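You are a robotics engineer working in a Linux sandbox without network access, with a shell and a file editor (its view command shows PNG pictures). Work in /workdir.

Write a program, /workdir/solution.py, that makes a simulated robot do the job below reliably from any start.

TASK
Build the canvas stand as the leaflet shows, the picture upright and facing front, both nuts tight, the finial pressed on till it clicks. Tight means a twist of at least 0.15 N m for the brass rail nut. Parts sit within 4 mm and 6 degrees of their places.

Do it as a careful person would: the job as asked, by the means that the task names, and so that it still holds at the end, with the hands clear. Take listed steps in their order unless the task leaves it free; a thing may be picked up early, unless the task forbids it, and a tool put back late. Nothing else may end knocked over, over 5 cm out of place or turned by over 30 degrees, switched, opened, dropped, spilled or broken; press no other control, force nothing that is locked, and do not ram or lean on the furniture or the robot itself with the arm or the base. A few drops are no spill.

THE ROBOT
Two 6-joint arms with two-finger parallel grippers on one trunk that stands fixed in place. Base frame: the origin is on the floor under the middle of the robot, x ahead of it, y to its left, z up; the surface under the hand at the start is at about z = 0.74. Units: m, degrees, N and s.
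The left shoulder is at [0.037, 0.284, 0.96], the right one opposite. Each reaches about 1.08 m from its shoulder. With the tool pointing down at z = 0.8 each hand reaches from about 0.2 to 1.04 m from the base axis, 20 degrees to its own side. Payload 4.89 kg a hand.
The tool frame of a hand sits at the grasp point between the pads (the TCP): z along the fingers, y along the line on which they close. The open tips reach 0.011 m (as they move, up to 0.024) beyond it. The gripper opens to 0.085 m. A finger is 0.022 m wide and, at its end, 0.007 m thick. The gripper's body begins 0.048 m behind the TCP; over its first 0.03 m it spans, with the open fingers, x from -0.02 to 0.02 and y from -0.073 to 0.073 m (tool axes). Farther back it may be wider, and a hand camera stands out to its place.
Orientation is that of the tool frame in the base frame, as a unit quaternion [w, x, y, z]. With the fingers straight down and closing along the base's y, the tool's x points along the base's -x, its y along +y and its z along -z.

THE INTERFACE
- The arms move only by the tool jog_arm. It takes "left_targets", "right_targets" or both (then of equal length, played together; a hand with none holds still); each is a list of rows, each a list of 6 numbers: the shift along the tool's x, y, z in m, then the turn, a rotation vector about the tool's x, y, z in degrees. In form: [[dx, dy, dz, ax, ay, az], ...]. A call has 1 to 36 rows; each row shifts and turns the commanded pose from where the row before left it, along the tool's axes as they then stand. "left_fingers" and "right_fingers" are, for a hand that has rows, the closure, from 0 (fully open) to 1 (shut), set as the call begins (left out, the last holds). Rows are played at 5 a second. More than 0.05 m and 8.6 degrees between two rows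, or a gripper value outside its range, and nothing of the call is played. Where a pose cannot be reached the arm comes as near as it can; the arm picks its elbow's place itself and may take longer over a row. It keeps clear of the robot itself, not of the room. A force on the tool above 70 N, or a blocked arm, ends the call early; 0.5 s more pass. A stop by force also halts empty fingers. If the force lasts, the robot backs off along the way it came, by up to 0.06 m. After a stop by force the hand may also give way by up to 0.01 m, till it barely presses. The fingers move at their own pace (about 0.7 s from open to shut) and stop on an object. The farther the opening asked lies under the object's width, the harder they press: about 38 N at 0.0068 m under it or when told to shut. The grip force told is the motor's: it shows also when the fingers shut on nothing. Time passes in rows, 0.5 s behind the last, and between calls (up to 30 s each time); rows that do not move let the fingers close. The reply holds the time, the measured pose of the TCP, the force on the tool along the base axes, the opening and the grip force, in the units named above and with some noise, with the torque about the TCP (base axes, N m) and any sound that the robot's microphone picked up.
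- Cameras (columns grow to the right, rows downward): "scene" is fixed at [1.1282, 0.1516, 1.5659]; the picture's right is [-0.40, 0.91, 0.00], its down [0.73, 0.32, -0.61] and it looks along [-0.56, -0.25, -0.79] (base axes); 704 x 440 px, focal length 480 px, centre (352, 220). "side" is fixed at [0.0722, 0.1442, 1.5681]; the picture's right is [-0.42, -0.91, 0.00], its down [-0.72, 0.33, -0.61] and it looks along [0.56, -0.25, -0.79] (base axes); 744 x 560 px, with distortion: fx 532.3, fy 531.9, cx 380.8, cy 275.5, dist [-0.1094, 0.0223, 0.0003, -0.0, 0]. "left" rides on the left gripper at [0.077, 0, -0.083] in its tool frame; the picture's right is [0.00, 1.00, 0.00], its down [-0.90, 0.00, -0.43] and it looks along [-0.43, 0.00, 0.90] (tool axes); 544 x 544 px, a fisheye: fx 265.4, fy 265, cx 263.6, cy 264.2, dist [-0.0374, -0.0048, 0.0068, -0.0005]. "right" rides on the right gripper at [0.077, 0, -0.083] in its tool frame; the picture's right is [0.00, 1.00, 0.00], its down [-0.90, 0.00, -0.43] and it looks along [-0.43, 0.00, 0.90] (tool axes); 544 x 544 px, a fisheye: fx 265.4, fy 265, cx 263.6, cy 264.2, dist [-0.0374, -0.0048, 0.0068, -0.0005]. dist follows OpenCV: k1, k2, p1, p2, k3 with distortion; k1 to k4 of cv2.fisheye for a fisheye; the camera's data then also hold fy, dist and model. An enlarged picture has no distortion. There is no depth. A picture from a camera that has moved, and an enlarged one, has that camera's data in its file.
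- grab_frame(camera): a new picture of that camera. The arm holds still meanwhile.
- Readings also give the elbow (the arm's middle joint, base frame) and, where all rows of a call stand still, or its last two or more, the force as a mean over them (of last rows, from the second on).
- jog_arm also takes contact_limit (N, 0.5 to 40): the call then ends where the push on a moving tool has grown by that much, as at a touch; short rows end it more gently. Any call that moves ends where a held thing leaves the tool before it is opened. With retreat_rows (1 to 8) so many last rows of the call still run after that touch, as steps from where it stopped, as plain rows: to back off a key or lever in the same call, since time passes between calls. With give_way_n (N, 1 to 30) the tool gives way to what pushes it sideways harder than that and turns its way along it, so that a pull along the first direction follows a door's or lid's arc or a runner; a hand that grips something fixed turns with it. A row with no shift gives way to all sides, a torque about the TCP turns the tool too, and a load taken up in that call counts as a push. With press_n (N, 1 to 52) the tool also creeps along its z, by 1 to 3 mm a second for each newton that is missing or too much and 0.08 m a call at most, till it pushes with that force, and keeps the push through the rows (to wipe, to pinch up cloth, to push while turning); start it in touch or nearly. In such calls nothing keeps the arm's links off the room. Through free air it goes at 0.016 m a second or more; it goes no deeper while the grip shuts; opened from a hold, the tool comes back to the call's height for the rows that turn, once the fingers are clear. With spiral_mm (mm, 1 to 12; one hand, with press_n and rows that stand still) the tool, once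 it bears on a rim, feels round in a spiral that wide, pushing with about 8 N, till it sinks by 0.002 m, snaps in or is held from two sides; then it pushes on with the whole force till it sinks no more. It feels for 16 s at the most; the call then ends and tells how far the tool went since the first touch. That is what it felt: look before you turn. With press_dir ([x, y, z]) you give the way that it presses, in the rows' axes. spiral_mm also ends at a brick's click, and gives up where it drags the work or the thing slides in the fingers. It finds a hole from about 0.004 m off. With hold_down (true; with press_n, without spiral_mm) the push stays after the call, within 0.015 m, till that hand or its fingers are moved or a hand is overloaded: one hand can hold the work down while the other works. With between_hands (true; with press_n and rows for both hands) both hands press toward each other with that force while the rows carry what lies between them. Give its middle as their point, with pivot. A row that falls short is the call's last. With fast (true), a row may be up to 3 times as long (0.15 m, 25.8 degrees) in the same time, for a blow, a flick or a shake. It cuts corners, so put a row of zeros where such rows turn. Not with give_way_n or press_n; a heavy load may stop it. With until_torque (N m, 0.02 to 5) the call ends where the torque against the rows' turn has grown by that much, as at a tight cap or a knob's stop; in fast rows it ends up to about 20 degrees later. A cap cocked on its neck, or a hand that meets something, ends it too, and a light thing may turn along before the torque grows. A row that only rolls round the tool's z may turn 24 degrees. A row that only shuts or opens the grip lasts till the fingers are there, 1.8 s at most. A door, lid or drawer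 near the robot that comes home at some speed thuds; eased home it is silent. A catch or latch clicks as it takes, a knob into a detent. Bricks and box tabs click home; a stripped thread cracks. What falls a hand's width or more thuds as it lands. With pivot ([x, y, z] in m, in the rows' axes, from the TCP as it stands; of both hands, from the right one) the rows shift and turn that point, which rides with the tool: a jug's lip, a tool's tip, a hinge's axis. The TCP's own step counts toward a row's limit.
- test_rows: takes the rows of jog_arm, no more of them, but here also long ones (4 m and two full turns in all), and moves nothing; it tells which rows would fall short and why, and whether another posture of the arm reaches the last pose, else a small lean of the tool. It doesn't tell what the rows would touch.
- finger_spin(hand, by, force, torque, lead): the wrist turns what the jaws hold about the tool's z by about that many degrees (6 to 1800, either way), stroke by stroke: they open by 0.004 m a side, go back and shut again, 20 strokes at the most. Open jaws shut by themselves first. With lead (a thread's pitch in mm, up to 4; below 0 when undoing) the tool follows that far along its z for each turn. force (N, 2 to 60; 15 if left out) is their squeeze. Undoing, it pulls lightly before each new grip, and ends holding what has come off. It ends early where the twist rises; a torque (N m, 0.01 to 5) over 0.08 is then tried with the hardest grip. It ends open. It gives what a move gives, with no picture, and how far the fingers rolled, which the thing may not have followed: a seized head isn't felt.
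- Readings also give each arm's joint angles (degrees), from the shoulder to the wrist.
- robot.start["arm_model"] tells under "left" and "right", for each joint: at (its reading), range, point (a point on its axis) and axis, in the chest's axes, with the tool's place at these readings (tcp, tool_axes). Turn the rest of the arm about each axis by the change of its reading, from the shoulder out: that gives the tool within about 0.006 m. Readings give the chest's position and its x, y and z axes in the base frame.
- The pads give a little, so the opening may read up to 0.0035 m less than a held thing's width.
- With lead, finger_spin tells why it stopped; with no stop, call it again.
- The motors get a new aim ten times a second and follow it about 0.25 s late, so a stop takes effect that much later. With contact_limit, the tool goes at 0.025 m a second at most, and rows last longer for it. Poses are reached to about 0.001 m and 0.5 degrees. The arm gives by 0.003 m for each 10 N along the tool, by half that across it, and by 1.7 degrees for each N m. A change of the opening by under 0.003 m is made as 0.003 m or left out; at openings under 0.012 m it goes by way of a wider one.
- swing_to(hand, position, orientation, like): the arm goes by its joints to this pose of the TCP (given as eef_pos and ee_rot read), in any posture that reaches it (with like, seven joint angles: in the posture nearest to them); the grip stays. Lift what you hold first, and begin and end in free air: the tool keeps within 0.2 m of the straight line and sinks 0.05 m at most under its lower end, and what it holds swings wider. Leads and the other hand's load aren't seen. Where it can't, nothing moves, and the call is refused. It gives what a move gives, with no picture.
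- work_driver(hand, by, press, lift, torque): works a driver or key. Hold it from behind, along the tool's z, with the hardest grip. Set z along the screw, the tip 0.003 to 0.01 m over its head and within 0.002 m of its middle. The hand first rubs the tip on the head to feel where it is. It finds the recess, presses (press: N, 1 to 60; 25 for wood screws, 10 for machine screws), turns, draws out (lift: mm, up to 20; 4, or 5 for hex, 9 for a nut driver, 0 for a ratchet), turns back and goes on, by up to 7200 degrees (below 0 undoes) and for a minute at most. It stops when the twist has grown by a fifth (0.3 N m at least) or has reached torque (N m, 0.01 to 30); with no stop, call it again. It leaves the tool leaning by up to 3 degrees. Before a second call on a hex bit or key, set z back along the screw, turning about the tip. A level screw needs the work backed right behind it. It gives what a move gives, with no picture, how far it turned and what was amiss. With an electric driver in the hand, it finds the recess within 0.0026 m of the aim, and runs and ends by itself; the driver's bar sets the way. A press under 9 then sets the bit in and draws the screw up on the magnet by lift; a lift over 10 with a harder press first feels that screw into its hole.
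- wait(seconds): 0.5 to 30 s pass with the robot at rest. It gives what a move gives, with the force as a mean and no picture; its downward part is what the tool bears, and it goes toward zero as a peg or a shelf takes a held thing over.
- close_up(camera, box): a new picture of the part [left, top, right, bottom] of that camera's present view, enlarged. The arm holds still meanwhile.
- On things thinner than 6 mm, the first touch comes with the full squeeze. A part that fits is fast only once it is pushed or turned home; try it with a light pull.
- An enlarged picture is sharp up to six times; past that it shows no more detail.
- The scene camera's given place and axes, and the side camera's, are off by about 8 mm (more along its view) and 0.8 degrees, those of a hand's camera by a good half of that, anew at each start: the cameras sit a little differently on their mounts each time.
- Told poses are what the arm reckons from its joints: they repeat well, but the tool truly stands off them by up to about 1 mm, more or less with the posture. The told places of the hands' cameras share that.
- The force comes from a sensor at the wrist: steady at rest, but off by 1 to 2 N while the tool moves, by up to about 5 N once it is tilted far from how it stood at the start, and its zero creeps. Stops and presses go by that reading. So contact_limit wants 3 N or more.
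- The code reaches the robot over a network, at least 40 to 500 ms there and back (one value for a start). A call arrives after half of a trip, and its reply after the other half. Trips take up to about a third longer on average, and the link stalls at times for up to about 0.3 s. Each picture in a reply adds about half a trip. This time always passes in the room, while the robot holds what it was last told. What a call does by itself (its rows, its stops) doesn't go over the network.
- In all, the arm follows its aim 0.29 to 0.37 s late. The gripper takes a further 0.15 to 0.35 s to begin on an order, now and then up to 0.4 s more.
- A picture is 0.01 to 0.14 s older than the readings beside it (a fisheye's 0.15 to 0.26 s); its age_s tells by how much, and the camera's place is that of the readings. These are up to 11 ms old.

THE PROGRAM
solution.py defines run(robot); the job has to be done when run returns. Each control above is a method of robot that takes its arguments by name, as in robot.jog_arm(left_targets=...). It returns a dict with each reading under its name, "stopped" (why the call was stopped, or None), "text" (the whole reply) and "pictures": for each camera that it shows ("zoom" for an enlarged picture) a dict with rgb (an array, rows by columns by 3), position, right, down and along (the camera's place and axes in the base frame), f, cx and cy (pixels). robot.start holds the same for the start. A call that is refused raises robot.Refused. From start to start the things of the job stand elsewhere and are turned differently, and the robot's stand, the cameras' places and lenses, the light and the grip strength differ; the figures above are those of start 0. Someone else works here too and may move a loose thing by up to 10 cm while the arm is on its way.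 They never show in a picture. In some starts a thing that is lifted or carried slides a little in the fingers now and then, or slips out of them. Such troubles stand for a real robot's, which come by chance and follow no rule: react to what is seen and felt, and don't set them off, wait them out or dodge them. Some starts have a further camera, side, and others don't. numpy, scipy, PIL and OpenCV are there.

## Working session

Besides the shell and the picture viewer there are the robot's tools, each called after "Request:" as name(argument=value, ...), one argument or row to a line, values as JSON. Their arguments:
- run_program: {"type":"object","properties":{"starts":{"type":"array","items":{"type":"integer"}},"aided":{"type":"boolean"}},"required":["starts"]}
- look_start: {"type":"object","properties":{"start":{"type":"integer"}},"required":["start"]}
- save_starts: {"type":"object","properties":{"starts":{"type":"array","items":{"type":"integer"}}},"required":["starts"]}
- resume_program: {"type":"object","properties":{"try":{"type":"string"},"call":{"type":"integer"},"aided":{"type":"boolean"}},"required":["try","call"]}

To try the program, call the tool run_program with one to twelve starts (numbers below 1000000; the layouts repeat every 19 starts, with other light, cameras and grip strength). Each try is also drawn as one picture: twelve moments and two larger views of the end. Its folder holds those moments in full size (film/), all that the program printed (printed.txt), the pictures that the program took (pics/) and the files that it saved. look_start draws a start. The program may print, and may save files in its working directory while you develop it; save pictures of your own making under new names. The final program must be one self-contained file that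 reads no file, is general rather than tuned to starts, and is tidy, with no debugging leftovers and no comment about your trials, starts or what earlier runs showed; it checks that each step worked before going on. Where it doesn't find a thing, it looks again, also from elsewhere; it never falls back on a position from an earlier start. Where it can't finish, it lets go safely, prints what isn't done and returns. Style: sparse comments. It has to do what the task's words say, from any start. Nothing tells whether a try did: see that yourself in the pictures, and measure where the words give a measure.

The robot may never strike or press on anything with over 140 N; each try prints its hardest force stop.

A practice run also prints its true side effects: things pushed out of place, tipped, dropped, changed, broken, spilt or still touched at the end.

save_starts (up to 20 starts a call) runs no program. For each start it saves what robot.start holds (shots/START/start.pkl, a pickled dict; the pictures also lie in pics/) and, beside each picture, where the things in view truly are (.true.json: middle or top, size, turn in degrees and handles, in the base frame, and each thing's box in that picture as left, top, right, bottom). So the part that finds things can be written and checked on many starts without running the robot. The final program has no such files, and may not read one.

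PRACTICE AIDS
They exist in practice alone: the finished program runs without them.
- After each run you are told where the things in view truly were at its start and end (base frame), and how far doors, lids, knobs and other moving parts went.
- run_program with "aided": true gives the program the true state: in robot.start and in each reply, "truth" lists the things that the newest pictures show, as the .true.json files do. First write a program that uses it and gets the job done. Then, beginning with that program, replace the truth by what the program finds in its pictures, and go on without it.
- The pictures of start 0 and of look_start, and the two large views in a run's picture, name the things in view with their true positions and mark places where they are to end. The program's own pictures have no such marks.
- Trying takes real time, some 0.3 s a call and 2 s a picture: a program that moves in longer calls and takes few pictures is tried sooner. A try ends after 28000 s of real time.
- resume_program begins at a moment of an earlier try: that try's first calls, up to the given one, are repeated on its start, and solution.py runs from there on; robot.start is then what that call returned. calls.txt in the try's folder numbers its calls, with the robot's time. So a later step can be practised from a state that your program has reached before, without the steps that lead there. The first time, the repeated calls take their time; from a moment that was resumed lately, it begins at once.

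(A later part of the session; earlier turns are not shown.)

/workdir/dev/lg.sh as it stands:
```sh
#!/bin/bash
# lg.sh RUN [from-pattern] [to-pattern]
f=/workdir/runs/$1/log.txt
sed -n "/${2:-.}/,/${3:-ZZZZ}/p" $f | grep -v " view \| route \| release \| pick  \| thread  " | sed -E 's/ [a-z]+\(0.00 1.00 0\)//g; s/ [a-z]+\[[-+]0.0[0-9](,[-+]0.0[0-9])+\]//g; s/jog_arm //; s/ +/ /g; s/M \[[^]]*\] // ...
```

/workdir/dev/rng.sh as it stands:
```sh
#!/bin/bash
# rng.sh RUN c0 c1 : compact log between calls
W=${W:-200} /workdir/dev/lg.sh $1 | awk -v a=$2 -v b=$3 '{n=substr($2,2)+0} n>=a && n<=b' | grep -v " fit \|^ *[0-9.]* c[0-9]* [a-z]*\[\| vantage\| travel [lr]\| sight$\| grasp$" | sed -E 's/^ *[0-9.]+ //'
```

Request:
run_program(
  starts=[154,157,160,161,162,163,164,165,166,167,169,170],
)

```text
start 154: the program ran to its end; ended at 1448 s after 550 calls; force stops 0; side effects: none; picture: runs/025_start154/film.png
truly, at the start (base frame, m): easel foot middle [0.542, -0.127, 0.767], turned 179.0 degrees; easel upright middle [0.698, -0.057, 0.747], turned 174.0 degrees; ledge peg middle [0.644, 0.005, 0.758], turned -26.0 degrees; easel upright middle [0.75, -0.105, 0.747], turned -180.0 degrees; ledge peg middle [0.849, -0.249, 0.758], turned 70.0 degrees; canvas ledge middle [0.348, -0.049, 0.751], turned -93.0 degrees; easel top rail middle [0.876, -0.051, 0.747], turned 91.0 degrees; easel mast middle [0.795, -0.096, 0.746], turned -178.0 degrees; little sunset canvas middle [0.251, -0.232, 0.838], turned 119.0 degrees; canvas clamp middle [0.267, -0.042, 0.752], turned -98.0 degrees; blue dipper pot middle [0.246, 0.033, 0.765], turned -103.0 degrees; brass rail nut middle [0.58, 0.002, 0.747], turned 66.0 degrees; brass rail nut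 middle [0.52, 0.02, 0.747], turned -164.0 degrees; mast finial middle [0.441, 0.017, 0.752], turned 40.0 degrees; leaflet middle [0.55, -0.34, 0.873], turned -180.0 degrees; leaflet middle [0.505, -0.539, 0.873], turned 0.0 degrees
truly, at the end (base frame, m): easel foot middle [0.543, -0.129, 0.767], turned 178.0 degrees; easel upright middle [0.623, -0.177, 0.865], turned 178.0 degrees; ledge peg middle [0.624, -0.16, 0.814], turned -1.0 degrees; easel upright middle [0.46, -0.172, 0.865], turned 178.0 degrees; ledge peg middle [0.46, -0.155, 0.814], turned -4.0 degrees; canvas ledge middle [0.542, -0.156, 0.833], turned 178.0 degrees; easel top rail middle [0.541, -0.191, 0.951], turned 178.0 degrees; easel mast middle [0.541, -0.183, 0.909], turned 178.0 degrees; little sunset canvas middle [0.542, -0.164, 0.927], turned 178.0 degrees; canvas clamp middle [0.541, -0.191, 1.02], turned 179.0 degrees; blue dipper pot middle [0.544, -0.072, 0.781], turned 0.0 degrees; brass rail nut middle [0.622, -0.195, 0.965], turned 145.0 degrees; brass rail nut middle [0.46, -0.191, 0.965], turned -123.0 degrees; mast finial middle [0.541, -0.211, 1.057], turned 74.0 degrees; leaflet middle [0.505, -0.539, 0.873], turned 0.0 degrees
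truly, parts that move: brown carton right wall turns from 90 (shut) to 0 (open) degrees: 2 at the start, 2 to 2 on the way, 2 at the end
[196 c77] Setback: the part left the fingers
[472 c211] Setback: the ledge is not where it was
[527 c227] Setback: the part left the fingers
[1440 c548] The canvas stand is built.
1447.9 calls 550 cpu 226 wall 2828

start 157: the program ran to its end; ended at 1463 s after 540 calls; force stops 0; side effects: none; picture: runs/025_start157/film.png
truly, at the start (base frame, m): easel foot middle [0.557, -0.175, 0.767], turned 178.0 degrees; easel upright middle [0.693, -0.161, 0.747], turned -180.0 degrees; ledge peg middle [0.435, 0.004, 0.758], turned -97.0 degrees; easel upright middle [0.744, -0.092, 0.747], turned -177.0 degrees; ledge peg middle [0.4, -0.035, 0.758], turned -54.0 degrees; canvas ledge middle [0.333, -0.131, 0.751], turned -90.0 degrees; easel top rail middle [0.863, -0.146, 0.747], turned 87.0 degrees; easel mast middle [0.805, -0.255, 0.746], turned 177.0 degrees; little sunset canvas middle [0.271, -0.29, 0.838], turned 90.0 degrees; canvas clamp middle [0.237, -0.17, 0.752], turned -159.0 degrees; blue dipper pot middle [0.251, -0.038, 0.765], turned -37.0 degrees; brass rail nut middle [0.553, -0.011, 0.747], turned 122.0 degrees; brass rail nut middle [0.5, -0.025, 0.747], turned 90.0 degrees; mast finial middle [0.403, -0.103, 0.752], turned 100.0 degrees; leaflet middle [0.558, -0.385, 0.873], turned -179.0 degrees; leaflet middle [0.505, -0.589, 0.873], turned 0.0 degrees
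truly, at the end (base frame, m): easel foot middle [0.556, -0.177, 0.767], turned 179.0 degrees; easel upright middle [0.472, -0.221, 0.865], turned 178.0 degrees; ledge peg middle [0.638, -0.208, 0.814], turned 21.0 degrees; easel upright middle [0.637, -0.224, 0.865], turned 178.0 degrees; ledge peg middle [0.473, -0.204, 0.814], turned -3.0 degrees; canvas ledge middle [0.555, -0.204, 0.833], turned 179.0 degrees; easel top rail middle [0.554, -0.239, 0.951], turned -1.0 degrees; easel mast middle [0.555, -0.231, 0.909], turned 179.0 degrees; little sunset canvas middle [0.555, -0.212, 0.928], turned 178.0 degrees; canvas clamp middle [0.555, -0.239, 1.019], turned 179.0 degrees; blue dipper pot middle [0.557, -0.121, 0.781], turned 147.0 degrees; brass rail nut middle [0.637, -0.243, 0.965], turned -92.0 degrees; brass rail nut middle [0.472, -0.239, 0.965], turned 114.0 degrees; mast finial middle [0.554, -0.259, 1.057], turned 78.0 degrees; leaflet middle [0.505, -0.589, 0.873], turned 0.0 degrees
truly, parts that move: brown carton right wall turns from 90 (shut) to 0 (open) degrees: 2 at the start, 2 to 2 on the way, 2 at the end
[1319 c471] Setback: the part left the fingers
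[1454 c538] The canvas stand is built.
1463.0 calls 540 cpu 160 wall 2819

start 160: the program ran to its end; ended at 1544 s after 559 calls; force stops 0; side effects: none; picture: runs/025_start160/film.png
truly, at the start (base frame, m): easel foot middle [0.579, -0.074, 0.767], turned -173.0 degrees; easel upright middle [0.746, -0.066, 0.747], turned -169.0 degrees; ledge peg middle [0.802, 0.094, 0.758], turned 56.0 degrees; easel upright middle [0.8, -0.055, 0.747], turned -180.0 degrees; ledge peg middle [0.636, 0.123, 0.758], turned -19.0 degrees; canvas ledge middle [0.402, -0.034, 0.751], turned 87.0 degrees; easel top rail middle [0.927, -0.008, 0.747], turned -80.0 degrees; easel mast middle [0.849, -0.044, 0.746], turned -179.0 degrees; little sunset canvas middle [0.314, -0.128, 0.838], turned 87.0 degrees; canvas clamp middle [0.279, -0.012, 0.752], turned 169.0 degrees; blue dipper pot middle [0.294, 0.081, 0.765], turned -108.0 degrees; brass rail nut middle [0.654, 0.071, 0.747], turned -123.0 degrees; brass rail nut middle [0.567, 0.065, 0.747], turned 97.0 degrees; mast finial middle [0.464, 0.08, 0.752], turned 89.0 degrees; leaflet middle [0.6, -0.291, 0.873], turned -180.0 degrees; leaflet middle [0.555, -0.489, 0.873], turned 0.0 degrees
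truly, at the end (base frame, m): easel foot middle [0.579, -0.076, 0.767], turned -172.0 degrees; easel upright middle [0.667, -0.111, 0.865], turned -173.0 degrees; ledge peg middle [0.502, -0.116, 0.814], turned 31.0 degrees; easel upright middle [0.505, -0.133, 0.865], turned -173.0 degrees; ledge peg middle [0.664, -0.094, 0.814], turned -15.0 degrees; canvas ledge middle [0.583, -0.103, 0.833], turned -172.0 degrees; easel top rail middle [0.588, -0.138, 0.951], turned 8.0 degrees; easel mast middle [0.587, -0.13, 0.908], turned -172.0 degrees; little sunset canvas middle [0.583, -0.111, 0.927], turned -172.0 degrees; canvas clamp middle [0.588, -0.138, 1.019], turned -172.0 degrees; blue dipper pot middle [0.572, -0.021, 0.781], turned 80.0 degrees; brass rail nut middle [0.669, -0.129, 0.965], turned -142.0 degrees; brass rail nut middle [0.507, -0.151, 0.965], turned 107.0 degrees; mast finial middle [0.591, -0.158, 1.057], turned -131.0 degrees; leaflet middle [0.555, -0.489, 0.873], turned 0.0 degrees
truly, parts that move: brown carton right wall turns from 90 (shut) to 0 (open) degrees: 2 at the start, 2 to 2 on the way, 2 at the end
[208 c89] Setback: the upright is not where it was
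[1535 c557] The canvas stand is built.
1543.7 calls 559 cpu 214 wall 3008

start 161: the program ran to its end; ended at 1637 s after 580 calls; force stops 0; side effects: none; picture: runs/025_start161/film.png
truly, at the start (base frame, m): easel foot middle [0.611, -0.128, 0.767], turned 177.0 degrees; easel upright middle [0.761, -0.07, 0.747], turned -177.0 degrees; ledge peg middle [0.471, -0.101, 0.758], turned -15.0 degrees; easel upright middle [0.8, -0.105, 0.747], turned -180.0 degrees; ledge peg middle [0.546, 0.052, 0.758], turned 149.0 degrees; canvas ledge middle [0.405, -0.11, 0.751], turned -90.0 degrees; easel top rail middle [0.921, -0.066, 0.747], turned -86.0 degrees; easel mast middle [0.848, -0.115, 0.746], turned 177.0 degrees; little sunset canvas middle [0.293, -0.168, 0.838], turned 87.0 degrees; canvas clamp middle [0.331, -0.042, 0.752], turned -91.0 degrees; blue dipper pot middle [0.327, 0.054, 0.765], turned 149.0 degrees; brass rail nut middle [0.615, 0.017, 0.747], turned -103.0 degrees; brass rail nut middle [0.522, 0.004, 0.747], turned -5.0 degrees; mast finial middle [0.451, 0.052, 0.752], turned 61.0 degrees; leaflet middle [0.6, -0.341, 0.873], turned -180.0 degrees; leaflet middle [0.555, -0.539, 0.873], turned 0.0 degrees
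truly, at the end (base frame, m): easel foot middle [0.613, -0.129, 0.767], turned 175.0 degrees; easel upright middle [0.691, -0.182, 0.865], turned 175.0 degrees; ledge peg middle [0.529, -0.151, 0.814], turned 152.0 degrees; easel upright middle [0.528, -0.168, 0.865], turned 175.0 degrees; ledge peg middle [0.693, -0.165, 0.814], turned 173.0 degrees; canvas ledge middle [0.612, -0.156, 0.833], turned 175.0 degrees; easel top rail middle [0.608, -0.192, 0.951], turned -5.0 degrees; easel mast middle [0.609, -0.183, 0.908], turned 175.0 degrees; little sunset canvas middle [0.61, -0.164, 0.927], turned 175.0 degrees; canvas clamp middle [0.608, -0.191, 1.019], turned 176.0 degrees; blue dipper pot middle [0.618, -0.073, 0.781], turned -36.0 degrees; brass rail nut middle [0.526, -0.186, 0.965], turned -109.0 degrees; brass rail nut middle [0.69, -0.2, 0.965], turned 61.0 degrees; mast finial middle [0.606, -0.211, 1.057], turned 68.0 degrees; leaflet middle [0.555, -0.539, 0.873], turned 0.0 degrees
truly, parts that move: brown carton right bottom flap turns from 90 (shut) to 0 (open) degrees: -0 at the start, -0 to -0 on the way, -0 at the end
[400 c165] Setback: the part left the fingers
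[493 c199] Setback: the part left the fingers
[1628 c578] The canvas stand is built.
1636.5 calls 580 cpu 208 wall 3085

start 162: the program ran to its end; ended at 1502 s after 590 calls; force stops 0; side effects: none; picture: runs/025_start162/film.png
truly, at the start (base frame, m): easel foot middle [0.7, -0.12, 0.767], turned -180.0 degrees; easel upright middle [0.862, -0.113, 0.747], turned -178.0 degrees; ledge peg middle [0.559, -0.066, 0.758], turned 143.0 degrees; easel upright middle [0.9, -0.105, 0.747], turned -180.0 degrees; ledge peg middle [0.493, 0.06, 0.758], turned -49.0 degrees; canvas ledge middle [0.505, -0.11, 0.751], turned -90.0 degrees; easel top rail middle [1.029, -0.136, 0.747], turned -99.0 degrees; easel mast middle [0.946, -0.075, 0.746], turned -179.0 degrees; little sunset canvas middle [0.414, -0.262, 0.838], turned 105.0 degrees; canvas clamp middle [0.394, -0.102, 0.752], turned -145.0 degrees; blue dipper pot middle [0.384, 0.021, 0.765], turned -106.0 degrees; brass rail nut middle [0.699, 0.007, 0.747], turned 120.0 degrees; brass rail nut middle [0.759, 0.042, 0.747], turned -80.0 degrees; mast finial middle [0.583, 0.04, 0.752], turned 74.0 degrees; leaflet middle [0.699, -0.337, 0.873], turned -179.0 degrees; leaflet middle [0.655, -0.539, 0.873], turned 0.0 degrees
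truly, at the end (base frame, m): easel foot middle [0.7, -0.121, 0.767], turned -180.0 degrees; easel upright middle [0.782, -0.167, 0.865], turned 180.0 degrees; ledge peg middle [0.618, -0.151, 0.814], turned 174.0 degrees; easel upright middle [0.618, -0.168, 0.865], turned -180.0 degrees; ledge peg middle [0.782, -0.15, 0.814], turned -23.0 degrees; canvas ledge middle [0.7, -0.149, 0.833], turned -180.0 degrees; easel top rail middle [0.701, -0.185, 0.951], turned 0.0 degrees; easel mast middle [0.7, -0.176, 0.908], turned -180.0 degrees; little sunset canvas middle [0.7, -0.158, 0.927], turned -180.0 degrees; canvas clamp middle [0.701, -0.184, 1.019], turned -179.0 degrees; blue dipper pot middle [0.699, -0.065, 0.781], turned -15.0 degrees; brass rail nut middle [0.618, -0.187, 0.965], turned 171.0 degrees; brass rail nut middle [0.782, -0.186, 0.965], turned 21.0 degrees; mast finial middle [0.701, -0.204, 1.057], turned -109.0 degrees; leaflet middle [0.655, -0.539, 0.873], turned 0.0 degrees
[611 c275] Setback: the fingers did not get the rail
[1491 c588] The canvas stand is built.
1501.6 calls 590 cpu 180 wall 2941

start 163: the program ran to its end; ended at 1439 s after 547 calls; force stops 0; side effects: none; picture: runs/025_start163/film.png
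truly, at the start (base frame, m): easel foot middle [0.664, -0.11, 0.767], turned -178.0 degrees; easel upright middle [0.813, -0.107, 0.747], turned 179.0 degrees; ledge peg middle [0.795, 0.027, 0.758], turned 0.0 degrees; easel upright middle [0.865, -0.043, 0.747], turned 177.0 degrees; ledge peg middle [0.593, 0.008, 0.758], turned 6.0 degrees; canvas ledge middle [0.477, -0.114, 0.751], turned -85.0 degrees; easel top rail middle [0.986, -0.018, 0.747], turned 91.0 degrees; easel mast middle [0.925, -0.168, 0.746], turned -176.0 degrees; little sunset canvas middle [0.36, -0.174, 0.838], turned 102.0 degrees; canvas clamp middle [0.375, -0.031, 0.752], turned 113.0 degrees; blue dipper pot middle [0.388, 0.048, 0.765], turned -86.0 degrees; brass rail nut middle [0.635, 0.046, 0.747], turned 120.0 degrees; brass rail nut middle [0.55, 0.038, 0.747], turned -97.0 degrees; mast finial middle [0.499, 0.051, 0.752], turned -137.0 degrees; leaflet middle [0.65, -0.341, 0.873], turned -180.0 degrees; leaflet middle [0.605, -0.539, 0.873], turned 0.0 degrees
truly, at the end (base frame, m): easel foot middle [0.664, -0.111, 0.767], turned -179.0 degrees; easel upright middle [0.747, -0.155, 0.865], turned -179.0 degrees; ledge peg middle [0.746, -0.138, 0.814], turned -6.0 degrees; easel upright middle [0.583, -0.159, 0.865], turned -179.0 degrees; ledge peg middle [0.583, -0.142, 0.814], turned -6.0 degrees; canvas ledge middle [0.665, -0.138, 0.833], turned -179.0 degrees; easel top rail middle [0.665, -0.173, 0.951], turned 1.0 degrees; easel mast middle [0.665, -0.165, 0.909], turned -179.0 degrees; little sunset canvas middle [0.665, -0.146, 0.927], turned -179.0 degrees; canvas clamp middle [0.666, -0.173, 1.02], turned -179.0 degrees; blue dipper pot middle [0.662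, -0.054, 0.781], turned 95.0 degrees; brass rail nut middle [0.584, -0.177, 0.965], turned 127.0 degrees; brass rail nut middle [0.747, -0.173, 0.965], turned 3.0 degrees; mast finial middle [0.666, -0.193, 1.057], turned -62.0 degrees; leaflet middle [0.605, -0.539, 0.873], turned 0.0 degrees
truly, parts that move: brown carton right wall turns from 90 (shut) to 0 (open) degrees: 2 at the start, 2 to 2 on the way, 2 at the end
[406 c184] Setback: the part left the fingers
[1431 c545] The canvas stand is built.
1439.4 calls 547 cpu 213 wall 2864

start 164: the program ran to its end; ended at 1249 s after 474 calls; force stops 0; side effects: none; picture: runs/025_start164/film.png
truly, at the start (base frame, m): easel foot middle [0.556, -0.085, 0.767], turned -178.0 degrees; easel upright middle [0.705, -0.037, 0.747], turned 176.0 degrees; ledge peg middle [0.518, 0.086, 0.758], turned -85.0 degrees; easel upright middle [0.748, -0.053, 0.747], turned 180.0 degrees; ledge peg middle [0.656, 0.042, 0.758], turned 108.0 degrees; canvas ledge middle [0.356, -0.075, 0.751], turned -91.0 degrees; easel top rail middle [0.868, -0.215, 0.747], turned 90.0 degrees; easel mast middle [0.802, -0.051, 0.746], turned -177.0 degrees; little sunset canvas middle [0.274, -0.231, 0.838], turned 90.0 degrees; canvas clamp middle [0.255, 0.002, 0.752], turned -171.0 degrees; blue dipper pot middle [0.259, 0.09, 0.765], turned 122.0 degrees; brass rail nut middle [0.568, 0.064, 0.747], turned -135.0 degrees; brass rail nut middle [0.472, 0.075, 0.747], turned 101.0 degrees; mast finial middle [0.411, 0.082, 0.752], turned -4.0 degrees; leaflet middle [0.55, -0.291, 0.873], turned -180.0 degrees; leaflet middle [0.505, -0.489, 0.873], turned 0.0 degrees
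truly, at the end (base frame, m): easel foot middle [0.557, -0.087, 0.767], turned -179.0 degrees; easel upright middle [0.639, -0.132, 0.865], turned -180.0 degrees; ledge peg middle [0.476, -0.118, 0.814], turned 23.0 degrees; easel upright middle [0.476, -0.134, 0.865], turned -180.0 degrees; ledge peg middle [0.639, -0.115, 0.814], turned 178.0 degrees; canvas ledge middle [0.558, -0.114, 0.833], turned -179.0 degrees; easel top rail middle [0.558, -0.15, 0.951], turned -179.0 degrees; easel mast middle [0.558, -0.141, 0.909], turned -179.0 degrees; little sunset canvas middle [0.557, -0.122, 0.928], turned -179.0 degrees; canvas clamp middle [0.558, -0.149, 1.019], turned -179.0 degrees; blue dipper pot middle [0.556, -0.031, 0.781], turned -147.0 degrees; brass rail nut middle [0.476, -0.153, 0.965], turned 19.0 degrees; brass rail nut middle [0.64, -0.15, 0.965], turned -114.0 degrees; mast finial middle [0.558, -0.169, 1.057], turned 168.0 degrees; leaflet middle [0.505, -0.489, 0.873], turned 0.0 degrees
[1240 c472] The canvas stand is built.
1249.0 calls 474 cpu 212 wall 2593

start 165: the program ran to its end; ended at 1062 s after 398 calls; force stops 0; side effects: none; picture: runs/025_start165/film.png
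truly, at the start (base frame, m): easel foot middle [0.653, 0.001, 0.767], turned -179.0 degrees; easel upright middle [0.809, 0.041, 0.747], turned 178.0 degrees; ledge peg middle [0.939, 0.153, 0.758], turned -149.0 degrees; easel upright middle [0.85, -0.005, 0.747], turned -180.0 degrees; ledge peg middle [0.514, 0.012, 0.758], turned -106.0 degrees; canvas ledge middle [0.455, -0.01, 0.751], turned -90.0 degrees; easel top rail middle [0.962, 0.003, 0.747], turned -102.0 degrees; easel mast middle [0.891, -0.017, 0.746], turned -180.0 degrees; little sunset canvas middle [0.356, -0.083, 0.838], turned 83.0 degrees; canvas clamp middle [0.504, 0.149, 0.752], turned 80.0 degrees; blue dipper pot middle [0.365, 0.079, 0.765], turned -26.0 degrees; brass rail nut middle [0.691, 0.128, 0.747], turned 109.0 degrees; brass rail nut middle [0.611, 0.157, 0.747], turned 88.0 degrees; mast finial middle [0.431, 0.126, 0.752], turned -86.0 degrees; leaflet middle [0.65, -0.241, 0.873], turned -180.0 degrees; leaflet middle [0.605, -0.439, 0.873], turned 0.0 degrees
truly, at the end (base frame, m): easel foot middle [0.658, 0.005, 0.767], turned 176.0 degrees; easel upright middle [0.737, -0.047, 0.865], turned 176.0 degrees; ledge peg middle [0.738, -0.03, 0.814], turned 169.0 degrees; easel upright middle [0.573, -0.037, 0.865], turned 176.0 degrees; ledge peg middle [0.574, -0.02, 0.814], turned 20.0 degrees; canvas ledge middle [0.656, -0.023, 0.833], turned 177.0 degrees; easel top rail middle [0.653, -0.059, 0.951], turned -3.0 degrees; easel mast middle [0.891, -0.017, 0.746], turned -180.0 degrees; little sunset canvas middle [0.356, -0.083, 0.838], turned 83.0 degrees; canvas clamp middle [0.504, 0.149, 0.752], turned 80.0 degrees; blue dipper pot middle [0.365, 0.079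, 0.765], turned -26.0 degrees; brass rail nut middle [0.69, 0.127, 0.747], turned 107.0 degrees; brass rail nut middle [0.736, -0.065, 0.965], turned 179.0 degrees; mast finial middle [0.431, 0.126, 0.752], turned -86.0 degrees
[847 c322] Setback: the stand is not where it was
[919 c346] Setback: the stand is not where it was
[976 c368] Setback: the stand is not where it was
[1038 c390] Setback: the stand is not where it was
[1038 c390] Stopped: the nut could not be fitted. Not fitted: nut, mast, canvas, clamp, pot, finial.
1062.0 calls 398 cpu 181 wall 2148

start 166: the program ran to its end; ended at 1450 s after 533 calls; force stops 0; side effects: none; picture: runs/025_start166/film.png
truly, at the start (base frame, m): easel foot middle [0.629, -0.012, 0.767], turned 3.0 degrees; easel upright middle [0.812, -0.005, 0.747], turned -180.0 degrees; ledge peg middle [0.761, 0.11, 0.758], turned -131.0 degrees; easel upright middle [0.852, -0.022, 0.747], turned -177.0 degrees; ledge peg middle [0.578, 0.132, 0.758], turned -75.0 degrees; canvas ledge middle [0.469, -0.015, 0.751], turned -90.0 degrees; easel top rail middle [0.979, 0.043, 0.747], turned -82.0 degrees; easel mast middle [0.9, -0.039, 0.746], turned 179.0 degrees; little sunset canvas middle [0.373, -0.11, 0.838], turned 91.0 degrees; canvas clamp middle [0.372, 0.047, 0.752], turned -120.0 degrees; blue dipper pot middle [0.343, 0.147, 0.765], turned -138.0 degrees; brass rail nut middle [0.691, 0.135, 0.747], turned 81.0 degrees; brass rail nut middle [0.62, 0.139, 0.747], turned 98.0 degrees; mast finial middle [0.486, 0.136, 0.752], turned 1.0 degrees; leaflet middle [0.651, -0.245, 0.873], turned 179.0 degrees; leaflet middle [0.605, -0.439, 0.873], turned 0.0 degrees
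truly, at the end (base frame, m): easel foot middle [0.629, -0.011, 0.767], turned 3.0 degrees; easel upright middle [0.545, 0.031, 0.865], turned 2.0 degrees; ledge peg middle [0.546, 0.014, 0.814], turned -156.0 degrees; easel upright middle [0.709, 0.039, 0.865], turned -178.0 degrees; ledge peg middle [0.71, 0.022, 0.814], turned 0.0 degrees; canvas ledge middle [0.628, 0.016, 0.833], turned 3.0 degrees; easel top rail middle [0.626, 0.051, 0.951], turned 3.0 degrees; easel mast middle [0.627, 0.043, 0.909], turned 3.0 degrees; little sunset canvas middle [0.628, 0.023, 0.928], turned 3.0 degrees; canvas clamp middle [0.626, 0.051, 1.019], turned 3.0 degrees; blue dipper pot middle [0.632, -0.067, 0.781], turned -135.0 degrees; brass rail nut middle [0.708, 0.057, 0.965], turned 36.0 degrees; brass rail nut middle [0.545, 0.049, 0.965], turned 73.0 degrees; mast finial middle [0.625, 0.071, 1.057], turned 73.0 degrees
truly, parts that move: brown carton right wall turns from 90 (shut) to 0 (open) degrees: 2 at the start, 2 to 2 on the way, 2 at the end
[1441 c531] The canvas stand is built.
1449.6 calls 533 cpu 198 wall 2879

start 167: the program ran to its end; ended at 1408 s after 502 calls; force stops 0; side effects: none; picture: runs/025_start167/film.png
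truly, at the start (base frame, m): easel foot middle [0.56, -0.132, 0.767], turned -178.0 degrees; easel upright middle [0.708, -0.098, 0.747], turned -180.0 degrees; ledge peg middle [0.422, -0.169, 0.758], turned 143.0 degrees; easel upright middle [0.748, -0.097, 0.747], turned -178.0 degrees; ledge peg middle [0.715, 0.043, 0.758], turned 109.0 degrees; canvas ledge middle [0.357, -0.106, 0.751], turned -89.0 degrees; easel top rail middle [0.886, -0.062, 0.747], turned -95.0 degrees; easel mast middle [0.804, -0.097, 0.746], turned 177.0 degrees; little sunset canvas middle [0.249, -0.216, 0.838], turned 95.0 degrees; canvas clamp middle [0.259, -0.048, 0.752], turned -167.0 degrees; blue dipper pot middle [0.244, 0.047, 0.765], turned 75.0 degrees; brass rail nut middle [0.653, 0.036, 0.747], turned 68.0 degrees; brass rail nut middle [0.524, 0.04, 0.747], turned 26.0 degrees; mast finial middle [0.433, -0.007, 0.752], turned 88.0 degrees; leaflet middle [0.55, -0.341, 0.873], turned -180.0 degrees; leaflet middle [0.505, -0.539, 0.873], turned 0.0 degrees
truly, at the end (base frame, m): easel foot middle [0.56, -0.132, 0.767], turned -178.0 degrees; easel upright middle [0.644, -0.174, 0.865], turned -178.0 degrees; ledge peg middle [0.479, -0.165, 0.814], turned -155.0 degrees; easel upright middle [0.48, -0.181, 0.865], turned -178.0 degrees; ledge peg middle [0.643, -0.158, 0.814], turned -177.0 degrees; canvas ledge middle [0.561, -0.159, 0.833], turned -178.0 degrees; easel top rail middle [0.563, -0.194, 0.951], turned -178.0 degrees; easel mast middle [0.563, -0.186, 0.909], turned -177.0 degrees; little sunset canvas middle [0.56, -0.167, 0.927], turned -177.0 degrees; canvas clamp middle [0.563, -0.194, 1.019], turned -178.0 degrees; blue dipper pot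 middle [0.557, -0.077, 0.781], turned -108.0 degrees; brass rail nut middle [0.481, -0.2, 0.965], turned 143.0 degrees; brass rail nut middle [0.644, -0.193, 0.965], turned 118.0 degrees; mast finial middle [0.564, -0.214, 1.057], turned 106.0 degrees; leaflet middle [0.505, -0.539, 0.873], turned 0.0 degrees
truly, parts that move: brown carton right wall turns from 90 (shut) to 0 (open) degrees: 2 at the start, 2 to 2 on the way, 2 at the end
[1229 c419] Setback: the pot is not where it was
[1399 c500] The canvas stand is built.
1407.7 calls 502 cpu 233 wall 2842

start 169: the program ran to its end; ended at 1381 s after 558 calls; force stops 0; side effects: none; picture: runs/025_start169/film.png
truly, at the start (base frame, m): easel foot middle [0.609, -0.083, 0.767], turned -4.0 degrees; easel upright middle [0.763, -0.039, 0.747], turned -178.0 degrees; ledge peg middle [0.662, 0.084, 0.758], turned -70.0 degrees; easel upright middle [0.8, -0.055, 0.747], turned -180.0 degrees; ledge peg middle [0.808, 0.103, 0.758], turned 12.0 degrees; canvas ledge middle [0.429, -0.07, 0.751], turned -96.0 degrees; easel top rail middle [0.9, -0.018, 0.747], turned 95.0 degrees; easel mast middle [0.85, -0.054, 0.746], turned -180.0 degrees; little sunset canvas middle [0.315, -0.173, 0.838], turned 90.0 degrees; canvas clamp middle [0.283, 0.072, 0.752], turned 109.0 degrees; blue dipper pot middle [0.425, 0.084, 0.765], turned 104.0 degrees; brass rail nut middle [0.62, 0.054, 0.747], turned -74.0 degrees; brass rail nut middle [0.537, 0.098, 0.747], turned -12.0 degrees; mast finial middle [0.517, 0.045, 0.752], turned 91.0 degrees; leaflet middle [0.6, -0.29, 0.873], turned -180.0 degrees; leaflet middle [0.555, -0.489, 0.873], turned 0.0 degrees
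truly, at the end (base frame, m): easel foot middle [0.609, -0.081, 0.767], turned -4.0 degrees; easel upright middle [0.53, -0.03, 0.865], turned -5.0 degrees; ledge peg middle [0.529, -0.047, 0.814], turned -179.0 degrees; easel upright middle [0.693, -0.041, 0.865], turned 175.0 degrees; ledge peg middle [0.692, -0.058, 0.814], turned 169.0 degrees; canvas ledge middle [0.61, -0.054, 0.833], turned -4.0 degrees; easel top rail middle [0.613, -0.019, 0.951], turned -4.0 degrees; easel mast middle [0.612, -0.027, 0.909], turned 176.0 degrees; little sunset canvas middle [0.611, -0.047, 0.928], turned -4.0 degrees; canvas clamp middle [0.613, -0.02, 1.019], turned -4.0 degrees; blue dipper pot middle [0.605, -0.137, 0.781], turned 99.0 degrees; brass rail nut middle [0.694, -0.023, 0.965], turned -98.0 degrees; brass rail nut middle [0.531, -0.012, 0.965], turned -78.0 degrees; mast finial middle [0.614, 0.0, 1.057], turned 43.0 degrees; leaflet middle [0.555, -0.489, 0.873], turned 0.0 degrees
truly, parts that move: brown carton right bottom flap turns from 90 (shut) to 0 (open) degrees: -0 at the start, -0 to -0 on the way, -0 at the end
[1373 c556] The canvas stand is built.
1381.1 calls 558 cpu 176 wall 2821

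start 170: the program ran to its end; ended at 1409 s after 566 calls; force stops 0; side effects: none; picture: runs/025_start170/film.png
truly, at the start (base frame, m): easel foot middle [0.663, -0.015, 0.767], turned -178.0 degrees; easel upright middle [0.8, -0.005, 0.747], turned -180.0 degrees; ledge peg middle [0.789, 0.149, 0.758], turned -112.0 degrees; easel upright middle [0.859, 0.009, 0.747], turned 180.0 degrees; ledge peg middle [0.51, -0.025, 0.758], turned 106.0 degrees; canvas ledge middle [0.455, -0.01, 0.751], turned -90.0 degrees; easel top rail middle [0.978, 0.041, 0.747], turned -97.0 degrees; easel mast middle [0.907, 0.003, 0.746], turned 176.0 degrees; little sunset canvas middle [0.366, -0.107, 0.838], turned 78.0 degrees; canvas clamp middle [0.362, 0.016, 0.752], turned 156.0 degrees; blue dipper pot middle [0.341, 0.131, 0.765], turned -165.0 degrees; brass rail nut middle [0.652, 0.138, 0.747], turned 142.0 degrees; brass rail nut middle [0.591, 0.137, 0.747], turned 97.0 degrees; mast finial middle [0.462, 0.126, 0.752], turned -154.0 degrees; leaflet middle [0.65, -0.241, 0.873], turned -180.0 degrees; leaflet middle [0.605, -0.439, 0.873], turned 0.0 degrees
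truly, at the end (base frame, m): easel foot middle [0.66, -0.02, 0.767], turned -175.0 degrees; easel upright middle [0.746, -0.058, 0.865], turned -177.0 degrees; ledge peg middle [0.745, -0.042, 0.814], turned 10.0 degrees; easel upright middle [0.583, -0.072, 0.865], turned -176.0 degrees; ledge peg middle [0.581, -0.055, 0.814], turned 10.0 degrees; canvas ledge middle [0.663, -0.046, 0.833], turned -175.0 degrees; easel top rail middle [0.665, -0.081, 0.951], turned 5.0 degrees; easel mast middle [0.665, -0.073, 0.909], turned -175.0 degrees; little sunset canvas middle [0.663, -0.055, 0.927], turned -175.0 degrees; canvas clamp middle [0.666, -0.081, 1.02], turned -175.0 degrees; blue dipper pot middle [0.656, 0.036, 0.781], turned 19.0 degrees; brass rail nut middle [0.584, -0.09, 0.965], turned 136.0 degrees; brass rail nut middle [0.747, -0.076, 0.965], turned 97.0 degrees; mast finial middle [0.667, -0.101, 1.057], turned -68.0 degrees
[346 c168] Setback: the part left the fingers
[367 c179] Setback: the peg is not where it was
[1400 c564] The canvas stand is built.
1409.2 calls 566 cpu 183 wall 2789
```

```bash
cd /workdir; grep -n "MARK\|PRINT" runs/025_start165/log.txt | cut -c1-120; W=260 dev/rng.sh 025_start165 285 326
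```

```text
172: 123.4 c38 == MARK 0 call 38
242: 167.1 c66 == MARK 1 call 66
317: 215.7 c95 == MARK 2 call 95
423: 305.1 c140 == MARK 3 call 140
529: 396.1 c185 == MARK 4 call 185
612: 458.4 c220 == MARK 5 call 220
710: 540.8 c264 == MARK 6 call 264
809: 808.5 c308 == MARK 7 call 308
846: 847.8 c322 PRINT Setback: the stand is not where it was
905: 919.1 c346 PRINT Setback: the stand is not where it was
961: 976.7 c368 PRINT Setback: the stand is not where it was
1019:1038.5 c390 PRINT Setback: the stand is not where it was
1020:1038.5 c390 PRINT Stopped: the nut could not be fitted. Not fitted: nut, mast, canvas, clamp, pot, finial.
c285 refit 154 views [104] nut(0.85 0.95 53) by [ 0.3 0.2 0. -0. -0. 0. ]
c286 r 7 d [-0.1 0.1 27.6] {'lim': 5} -> [434.3 20. 767. ] F [-0.1 1.1 0.2] w 34.5/0 
c287 r 1 d [0 0 0] {'right_fingers': 0.77} -> [434.2 19.9 766.9] F [-0.4 0.8 -0.3] w 25.2/21 
c288 r 5 d [ 0.3 0.3 -55. ] -> [434.7 20.2 821.8] F [-0.3 1.1 -1.7] w 25.2/21 
c289 r 19 d [-249.3 284.4 -217.3] -> [ 736.1 -69.6 1018.3] F [-0.5 0.5 -0.6] w 25.2/21 
c290 l 18 d [ -27.2 -460.8 448. ] -> [773.8 53.5 972. ] F [0.6 2.8 1. ] w 34.5/0 
c291 l 3 d [-0.1 1.9 2. ] -> [771.2 52.6 972.9] F [1.5 2.5 0.3] w 34.5/0 
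c292 r 1 d [-0.9 1.8 0.9] -> [ 736.9 -71.4 1017. ] F [-0.3 0.8 -0.4] w 25.2/21 
c294 refit 156 views [105, 106] nut(0.77 0.45 51) by [ 0.3 0. -0.4 0. 0. 0. ]
c294 measure True seat->part [-1.51 -4.13 33.44 0.35 0.49 -0.34] slid [-0. -0.1 0.8 -0. -0.1 0. ] foot [653.7 -1.6 0. ]
c295 r 4 d [-4.3 1. 10.5] {'lim': 7} -> [ 736.6 -72.7 1006.5] F [-0.4 0.5 -0.2] w 25.2/20 
c297 refit 159 views [107, 108] nut(0.78 0.49 54) by [ 0. -0. -0. 0. -0.1 0. ]
c297 measure True seat->part [ 0.03 -0.21 23.01 -0.22 0.02 -0.18] slid [-0.1 -0.1 0.6 -0.1 -0.1 0. ] foot [653.2 -2.3 0.1]
c297 approach
c298 r 4 d [-0.1 0.1 8. ] {'lim': 7} -> [736.1 -71.4 998.3] F [-0.2 0.4 -0.2] w 25.2/21 
c300 measure True seat->part [ 0.49 0.35 14.71 0.35 -0.61 -0.26] slid [-0.3 -0.2 0.7 -0.2 0.4 0. ] foot [653.1 -2.5 -0.2]
c301 r 1 d [0.3 0.1 1.7] -> [736.6 -71. 996.6] F [-0.1 0.4 -0.8] w 25.2/20 
c302 r 9 d [-0.1 -0. 8.3] {'lim': 4} -> [736.3 -69.7 989.7] F [-0.2 -0.4 2.5] w 25.2/21 
c303 finger_spin r 1 d [0 0 0] {'hand': 'right', 'by': 900, 'force': 15, 'torque': 0.25, 'lead': 1} -> [736. -69.7 988. ] F [-0.8 0.8 -0.1] w 38.0/0 fingers rolled: 900.0 strokes: 6
c304 finger_spin r 1 d [0 0 0] {'hand': 'right', 'by': 900, 'force': 15, 'torque': 0.25, 'lead': 1} -> [737.5 -69.6 985.5] F [-0.7 0.7 0. ] w 38.3/0 fingers rolled: 900.0 strokes: 6
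c305 finger_spin r 1 d [0 0 0] {'hand': 'right', 'by': 900, 'force': 15, 'torque': 0.25, 'lead': 1} -> [736.7 -68.7 984.3] F [-0.4 1.3 -0.3] w 38.3/0 fingers rolled: 381.0 strokes: 5 stopped: the twist at the wrist rose to the torque asked for
c306 r 1 d [0 0 0] {'right_fingers': 0.59} -> [736.7 -68.7 984.3] F [-0.3 1.1 -0.3] w 34.5/0 
c307 r 7 d [ 0. 0. -70.] -> [ 736. -82.4 1053.8] F [-0.3 0.9 -0.8] w 34.5/0 
c307 screw True
c308 refit 163 views [111] nut(0.82 0.37 50) by [-0.4 1.3 -0.8 -1.1 1. 0. ]
c308 find_on_seat nut True seat->part [-0.38 1.29 0.46 -1.1 0.98 0. ] holds True
c308 == MARK 7 call 308
c308 plan nut left cost 1.0 w 26 at [ 0. 0. 28.] z [ 0. 0. -1.] cam [0.3 1. 0. ] skew 0 stop False
c309 l 1 d [0 0 0] {'left_fingers': 0.59} -> [771.4 52.6 972.5] F [1.2 2.7 0.6] w 34.5/0 
c310 l 30 d [-18.7 130. 88.9] -> [692. 124.8 836.7] F [-1.8 0. 1.1] w 34.5/0 
c311 refit 165 views [112] nut(0.82 0.91 50) by [-1. 2.2 0.1 -0. 0. 0. ]
c312 l 10 d [ 2.3 -2.1 41.6] {'lim': 8} -> [690.8 128.5 795.1] F [-0.4 0.8 1.4] w 34.5/0 
c313 refit 166 views [113] nut(0.85 0.95 53) by [ 0. -0.2 0.1 -0. -0. -0. ]
c314 l 8 d [-0.4 -0. 28.3] {'lim': 5} -> [690.3 128.7 767.3] F [-0.2 -0.3 1.4] w 34.5/0 
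c315 l 1 d [0 0 0] {'left_fingers': 0.77} -> [690.3 128.6 767.4] F [ 0. -0.5 1.4] w 26.4/22 
c316 l 5 d [ 0.1 -0.3 -55. ] -> [690.1 128.6 821.8] F [-1. 0.2 0.5] w 26.4/22 
c317 r 16 d [ 182.3 -514.8 -250.7] -> [ 528.6 -585.6 1244.2] F [-0.5 1.4 -0.9] w 34.5/0 
c318 l 27 d [ -64.8 -250.8 -219.8] -> [ 571.9 -75.8 1018. ] F [-1.6 0.6 0.8] w 26.4/22 
c319 r 21 d [210. 190.2 237.2] -> [ 694.7 -236.3 1090.9] F [-0.9 0. 0.1] w 34.5/0 
c320 l 1 d [-1.1 -0.6 0.9] -> [ 573.8 -76. 1016.8] F [-1.6 0.2 1.1] w 26.4/20 
c322 refit 168 views [114, 115] nut(0.82 0.50 62) by [ 0.1 -0. -0.1 -0. -0.1 -0. ]
c322 measure False seat->part [-1.44 -0.2 32.72 -0.18 0.68 -0.04] slid [0. 0.1 0.3 0. 0.5 0. ] foot [653.1 -2.5 -0.2]
c322 !! approach Trouble the stand is not where it was
c322 PRINT Setback: the stand is not where it was
c323 l 1 d [-0. 0. -0.3] {'lim': 15} -> [ 574.2 -75.7 1016.5] F [-1.6 0. 1.2] w 26.4/21 
c324 l 27 d [ 33.4 259. 218.1] -> [690.7 127.1 821.1] F [-1.5 0.2 0.9] w 26.4/21 
c325 refit 171 views [116] nut(0.80 0.30 35) by [ 0.1 0. -0.2 -0. -0.1 -0. ]
c326 l 9 d [ 0.3 0.1 44.9] {'lim': 5} -> [690.6 127.3 776.2] F [-1.2 -0.3 0.5] w 26.4/21 
```

```bash
cd /workdir && sed -n '795,809p;840,880p' runs/025_start165/log.txt | cut -c1-330; ls runs/025_start165 | grep "^f1[67]" | tr '\n' ' '
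```

```text
 626.0 c301    jog_arm r 1 d [0.3 0.1 1.7]  -> [736.6 -71.  996.6] F [-0.1  0.4 -0.8] M [-0.02, -0.05, -0.02] w 25.2/20 
 628.6 c302    jog_arm r 9 d [-0.1 -0.   8.3] {'contact_limit': 4} -> [736.3 -69.7 989.7] F [-0.2 -0.4  2.5] M [-0.11, -0.18, -0.03] w 25.2/21 
 628.6 c302 thread  0.2s
 692.8 c303    finger_spin r 1 d [0 0 0] {'hand': 'right', 'by': 900, 'force': 15, 'torque': 0.25, 'lead': 1} -> [736.  -69.7 988. ] F [-0.8  0.8 -0.1] M [-0.08, -0.13, -0.04] w 38.0/0 fingers rolled: 900.0 strokes: 6
 758.0 c304    finger_spin r 1 d [0 0 0] {'hand': 'right', 'by': 900, 'force': 15, 'torque': 0.25, 'lead': 1} -> [737.5 -69.6 985.5] F [-0.7  0.7  0. ] M [-0.09, -0.1, -0.04] w 38.3/0 fingers rolled: 900.0 strokes: 6
 804.9 c305    finger_spin r 1 d [0 0 0] {'hand': 'right', 'by': 900, 'force': 15, 'torque': 0.25, 'lead': 1} -> [736.7 -68.7 984.3] F [-0.4  1.3 -0.3] M [-0.15, -0.06, -0.03] w 38.3/0 fingers rolled: 381.0 strokes: 5 stopped: the twist at the wrist rose to the torque asked for
 806.3 c306    jog_arm r 1 d [0 0 0] {'right_fingers': 0.5988304093567252} -> [736.7 -68.7 984.3] F [-0.3  1.1 -0.3] M [-0.13, -0.04, -0.02] w 34.5/0 
 808.5 c307    jog_arm r 7 d [  0.   0. -70.]  -> [ 736.   -82.4 1053.8] F [-0.3  0.9 -0.8] M [-0.07, -0.03, -0.04] w 34.5/0 
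 808.5 c307 screw True 0.2s
 808.5 c308 view 111 right f 1498.5 eye [ 664.3 -129.4 1131.9] faint 2.1 cam-tcp [-0.4 -1.2  0.2]
 808.5 c308 refit 163 views [111] nut(0.82 0.37 50) by [-0.4  1.3 -0.8 -1.1  1.   0. ] 0.1s
 808.5 c308 fit 164 views [111] nut(0.82 0.37 50) foot(0.20 -0.00 3) upright(0.00 1.00 0) upright(0.00 1.00 0) peg(0.00 0.00 0) peg(0.00 0.00 0) ledge(0.63 0.03 17) rail(0.64 0.15 14) 0.0s
 808.5 c308        nut[-0.24,+1.16,-0.21,-0.27,+1.20,+0.00] foot[+2.36,+1.27,+0.17,-0.02,+0.00,-1.58] upright[+0.00,+0.00,+0.00,+0.00,+0.00,-0.00] upright[+0.00,+0.00,+0.00,-0.00,+0.00,+0.00] peg[+0.00,+0.00,+0.00,-0.00,+0.00,+0.00] peg[+0.00,+0.00,+0.00,+0.00,-0.00,+0.00] ledge[-0.66,-0.26,+0.18,+0.19,+0.07,-1.05] rail[+0.56,-0
 808.5 c308 find_on_seat nut True seat->part [-0.38  1.29  0.46 -1.1   0.98  0.  ] holds True 0.2s
 808.5 c308 == MARK 7 call 308
 847.8 c322        nut[-0.11,-0.09,-0.31,-0.04,-0.46,-0.00] tool[+0.87,-0.41,+0.31,+0.02,+0.05,+0.01]
 847.8 c322 refit 168 views [114, 115] nut(0.82 0.50 62) by [ 0.1 -0.  -0.1 -0.  -0.1 -0. ] 0.0s
 847.8 c322 fit 169 views [114, 115] nut(0.82 1.00 62) foot(0.29 0.26 60) upright(0.00 1.00 0) upright(0.34 1.00 25) peg(0.00 0.00 0) peg(0.00 0.00 0) ledge(0.23 0.08 34) rail(0.30 0.10 54) nut(0.00 1.00 0) 0.1s
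 847.8 c322        nut[-0.07,-0.08,-0.37,-0.03,-0.46,-0.00] foot[+2.39,+1.07,-0.22,+0.40,-0.16,-0.31] upright[+0.00,+0.00,+0.00,+0.00,+0.00,-0.00] upright[-0.04,-0.00,+0.21,-0.54,-0.06,+0.11] peg[+0.00,+0.00,+0.00,-0.00,+0.00,+0.00] peg[+0.00,+0.00,+0.00,+0.00,-0.00,+0.00] ledge[+0.04,+0.21,+0.04,+0.02,+0.34,+2.58] rail[+1.77,+1
 847.8 c322 measure False seat->part [-1.44 -0.2  32.72 -0.18  0.68 -0.04] slid [0.  0.1 0.3 0.  0.5 0. ] foot [653.1  -2.5  -0.2] 0.3s
 847.8 c322 !! approach Trouble the stand is not where it was
 847.8 c322 PRINT Setback: the stand is not where it was
 849.4 c323    jog_arm l 1 d [-0.   0.  -0.3] {'contact_limit': 15} -> [ 574.2  -75.7 1016.5] F [-1.6  0.   1.2] M [-0.05, -0.21, -0.01] w 26.4/21 
 849.4 c323 route left 3 legs 0.3s
 855.9 c324    jog_arm l 27 d [ 33.4 259.  218.1]  -> [690.7 127.1 821.1] F [-1.5  0.2  0.9] M [-0.03, -0.21, 0.03] w 26.4/21 
 855.9 c324 travel left 0.3s
 855.9 c325 view 116 left f 1511.2 eye [709.4 196.  898.8] faint 2.5 cam-tcp [ 0.2 -0.3 -0.3]
 855.9 c325 fit 170 views [116] nut(0.80 1.00 35) 0.0s
 855.9 c325        nut[+0.10,-0.04,-0.04,-0.02,-0.23,-0.00]
 855.9 c325 refit 171 views [116] nut(0.80 0.30 35) by [ 0.1  0.  -0.2 -0.  -0.1 -0. ] 0.1s
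 858.8 c326    jog_arm l 9 d [ 0.3  0.1 44.9] {'contact_limit': 5} -> [690.6 127.3 776.2] F [-1.2 -0.3  0.5] M [0.03, -0.17, 0.03] w 26.4/21 
 861.9 c327    jog_arm l 16 d [ 0.5  0.1 15.7] {'contact_limit': 3.5} -> [690.6 127.4 767.3] F [-0.2  0.1  1.7] M [-0.03, -0.04, 0.03] w 26.4/21 stopped in row 13 (left hand): TOUCH
 863.3 c328    jog_arm l 1 d [0 0 0] {'left_fingers': 0.5988304093567252} -> [690.6 127.4 767.3] F [-0.6  0.3  1.3] M [-0.04, -0.09, 0.04] w 34.8/0 
 865.5 c329    jog_arm l 7 d [  0.  -0. -70.]  -> [690.3 127.1 837. ] F [-1.1 -0.4  0.1] M [0.07, -0.16, 0.01] w 34.8/0 
 865.5 c329 set_down  0.5s
 865.5 c329 unload  0.5s
 865.5 c329 vantage left [  31.   25.   63.   92.   96. -119.] 1.7s
 865.5 c329 route left 1 legs 0.0s
 870.3 c330    jog_arm l 11 d [-169.1   16.8 -304.1]  -> [ 596.7  -26.5 1130.7] F [-0.9 -0.2  0.1] M [0.02, -0.12, 0.03] w 34.8/0 
 870.3 c330 travel left 0.0s
 870.3 c331 view 117 left f 425.8 eye [ 648.8    4.8 1216.5] faint 3.7 cam-tcp [-0.1 -0.5 -0.1]
 870.3 c331 refit 172 views [117] foot(0.33 0.34 61) by [ 0.  0.  0. -0.  0.  0.] 0.1s
 870.3 c331 locate foot [117] (0.38 0.18 174) [657.9   4.2 766.4] [-1.0, 0.06, -0.0] [ 0. -0.  1.] 0.8s
 870.3 c331 find_stand  2.7s
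 870.3 c331 recover  3.1s
 870.3 c331 plan nut left cost 1.0 w 26 at [ 0.  0. 28.] z [-0. -0. -1.] cam [-0.3 -1.   0. ] skew 0 stop False 0.3s
 872.6 c332    jog_arm l 1 d [0 0 0] {'left_fingers': 0.5988304093567252} -> [ 596.5  -26.  1130.7] F [-0.7 -0.4  0.4] M [0.05, -0.09, 0.03] w 34.8/0 
 872.6 c332 route left 1 legs 0.0s
 880.1 c333    jog_arm l 33 d [ 23.8 116.5 305.2]  -> [690.6 126.6 837.1] F [-1.2 -0.6  1.5] M [0.1, -0.17, 0.04] w 34.8/0 
 880.1 c333 travel left 0.0s
 880.1 c334 view 118 left f 1506.9 eye [670.8  58.2 913.7] faint 2.3 cam-tcp [-0.6  0.3  0.2]
 880.1 c334 refit 173 views [118] nut(0.87 0.99 54) by [ 0.7  0.3  0.1  0.  -0.  -0. ] 0.0s
 880.1 c334 sight  0.0s
 883.1 c335    jog_arm l 10 d [-0.7 -0.4 41.9] {'contact_limit': 8} -> [690.9 127.7 794.6] F [-1.5  0.3  1.3] M [-0.05, -0.21, 0.05] w 34.5/0 
 883.1 c336 view 119 left f 1506.9 eye [671.2  59.  871.5] faint 2.3 cam-tcp [-0.3  0.2 -0.1]
 883.1 c336 refit 174 views [119] nut(0.87 0.98 54) by [-0.3  0.3  0.   0.  -0.  -0. ] 0.0s
f160_107.jpg f160_108.jpg f161_109.jpg f161_110.jpg f162_109.jpg f162_110.jpg f163_111.jpg f164_111.jpg f165_112.jpg f166_113.jpg f167_114.jpg f167_115.jpg f169_114.jpg f169_115.jpg f170_116.jpg f171_116.jpg f172_117.jpg f173_118.jpg f174_119.jpg f175_120.jpg f175_121.jpg f177_120.jpg f177_121.jpg f178_122.jpg f179_122.jpg 
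```

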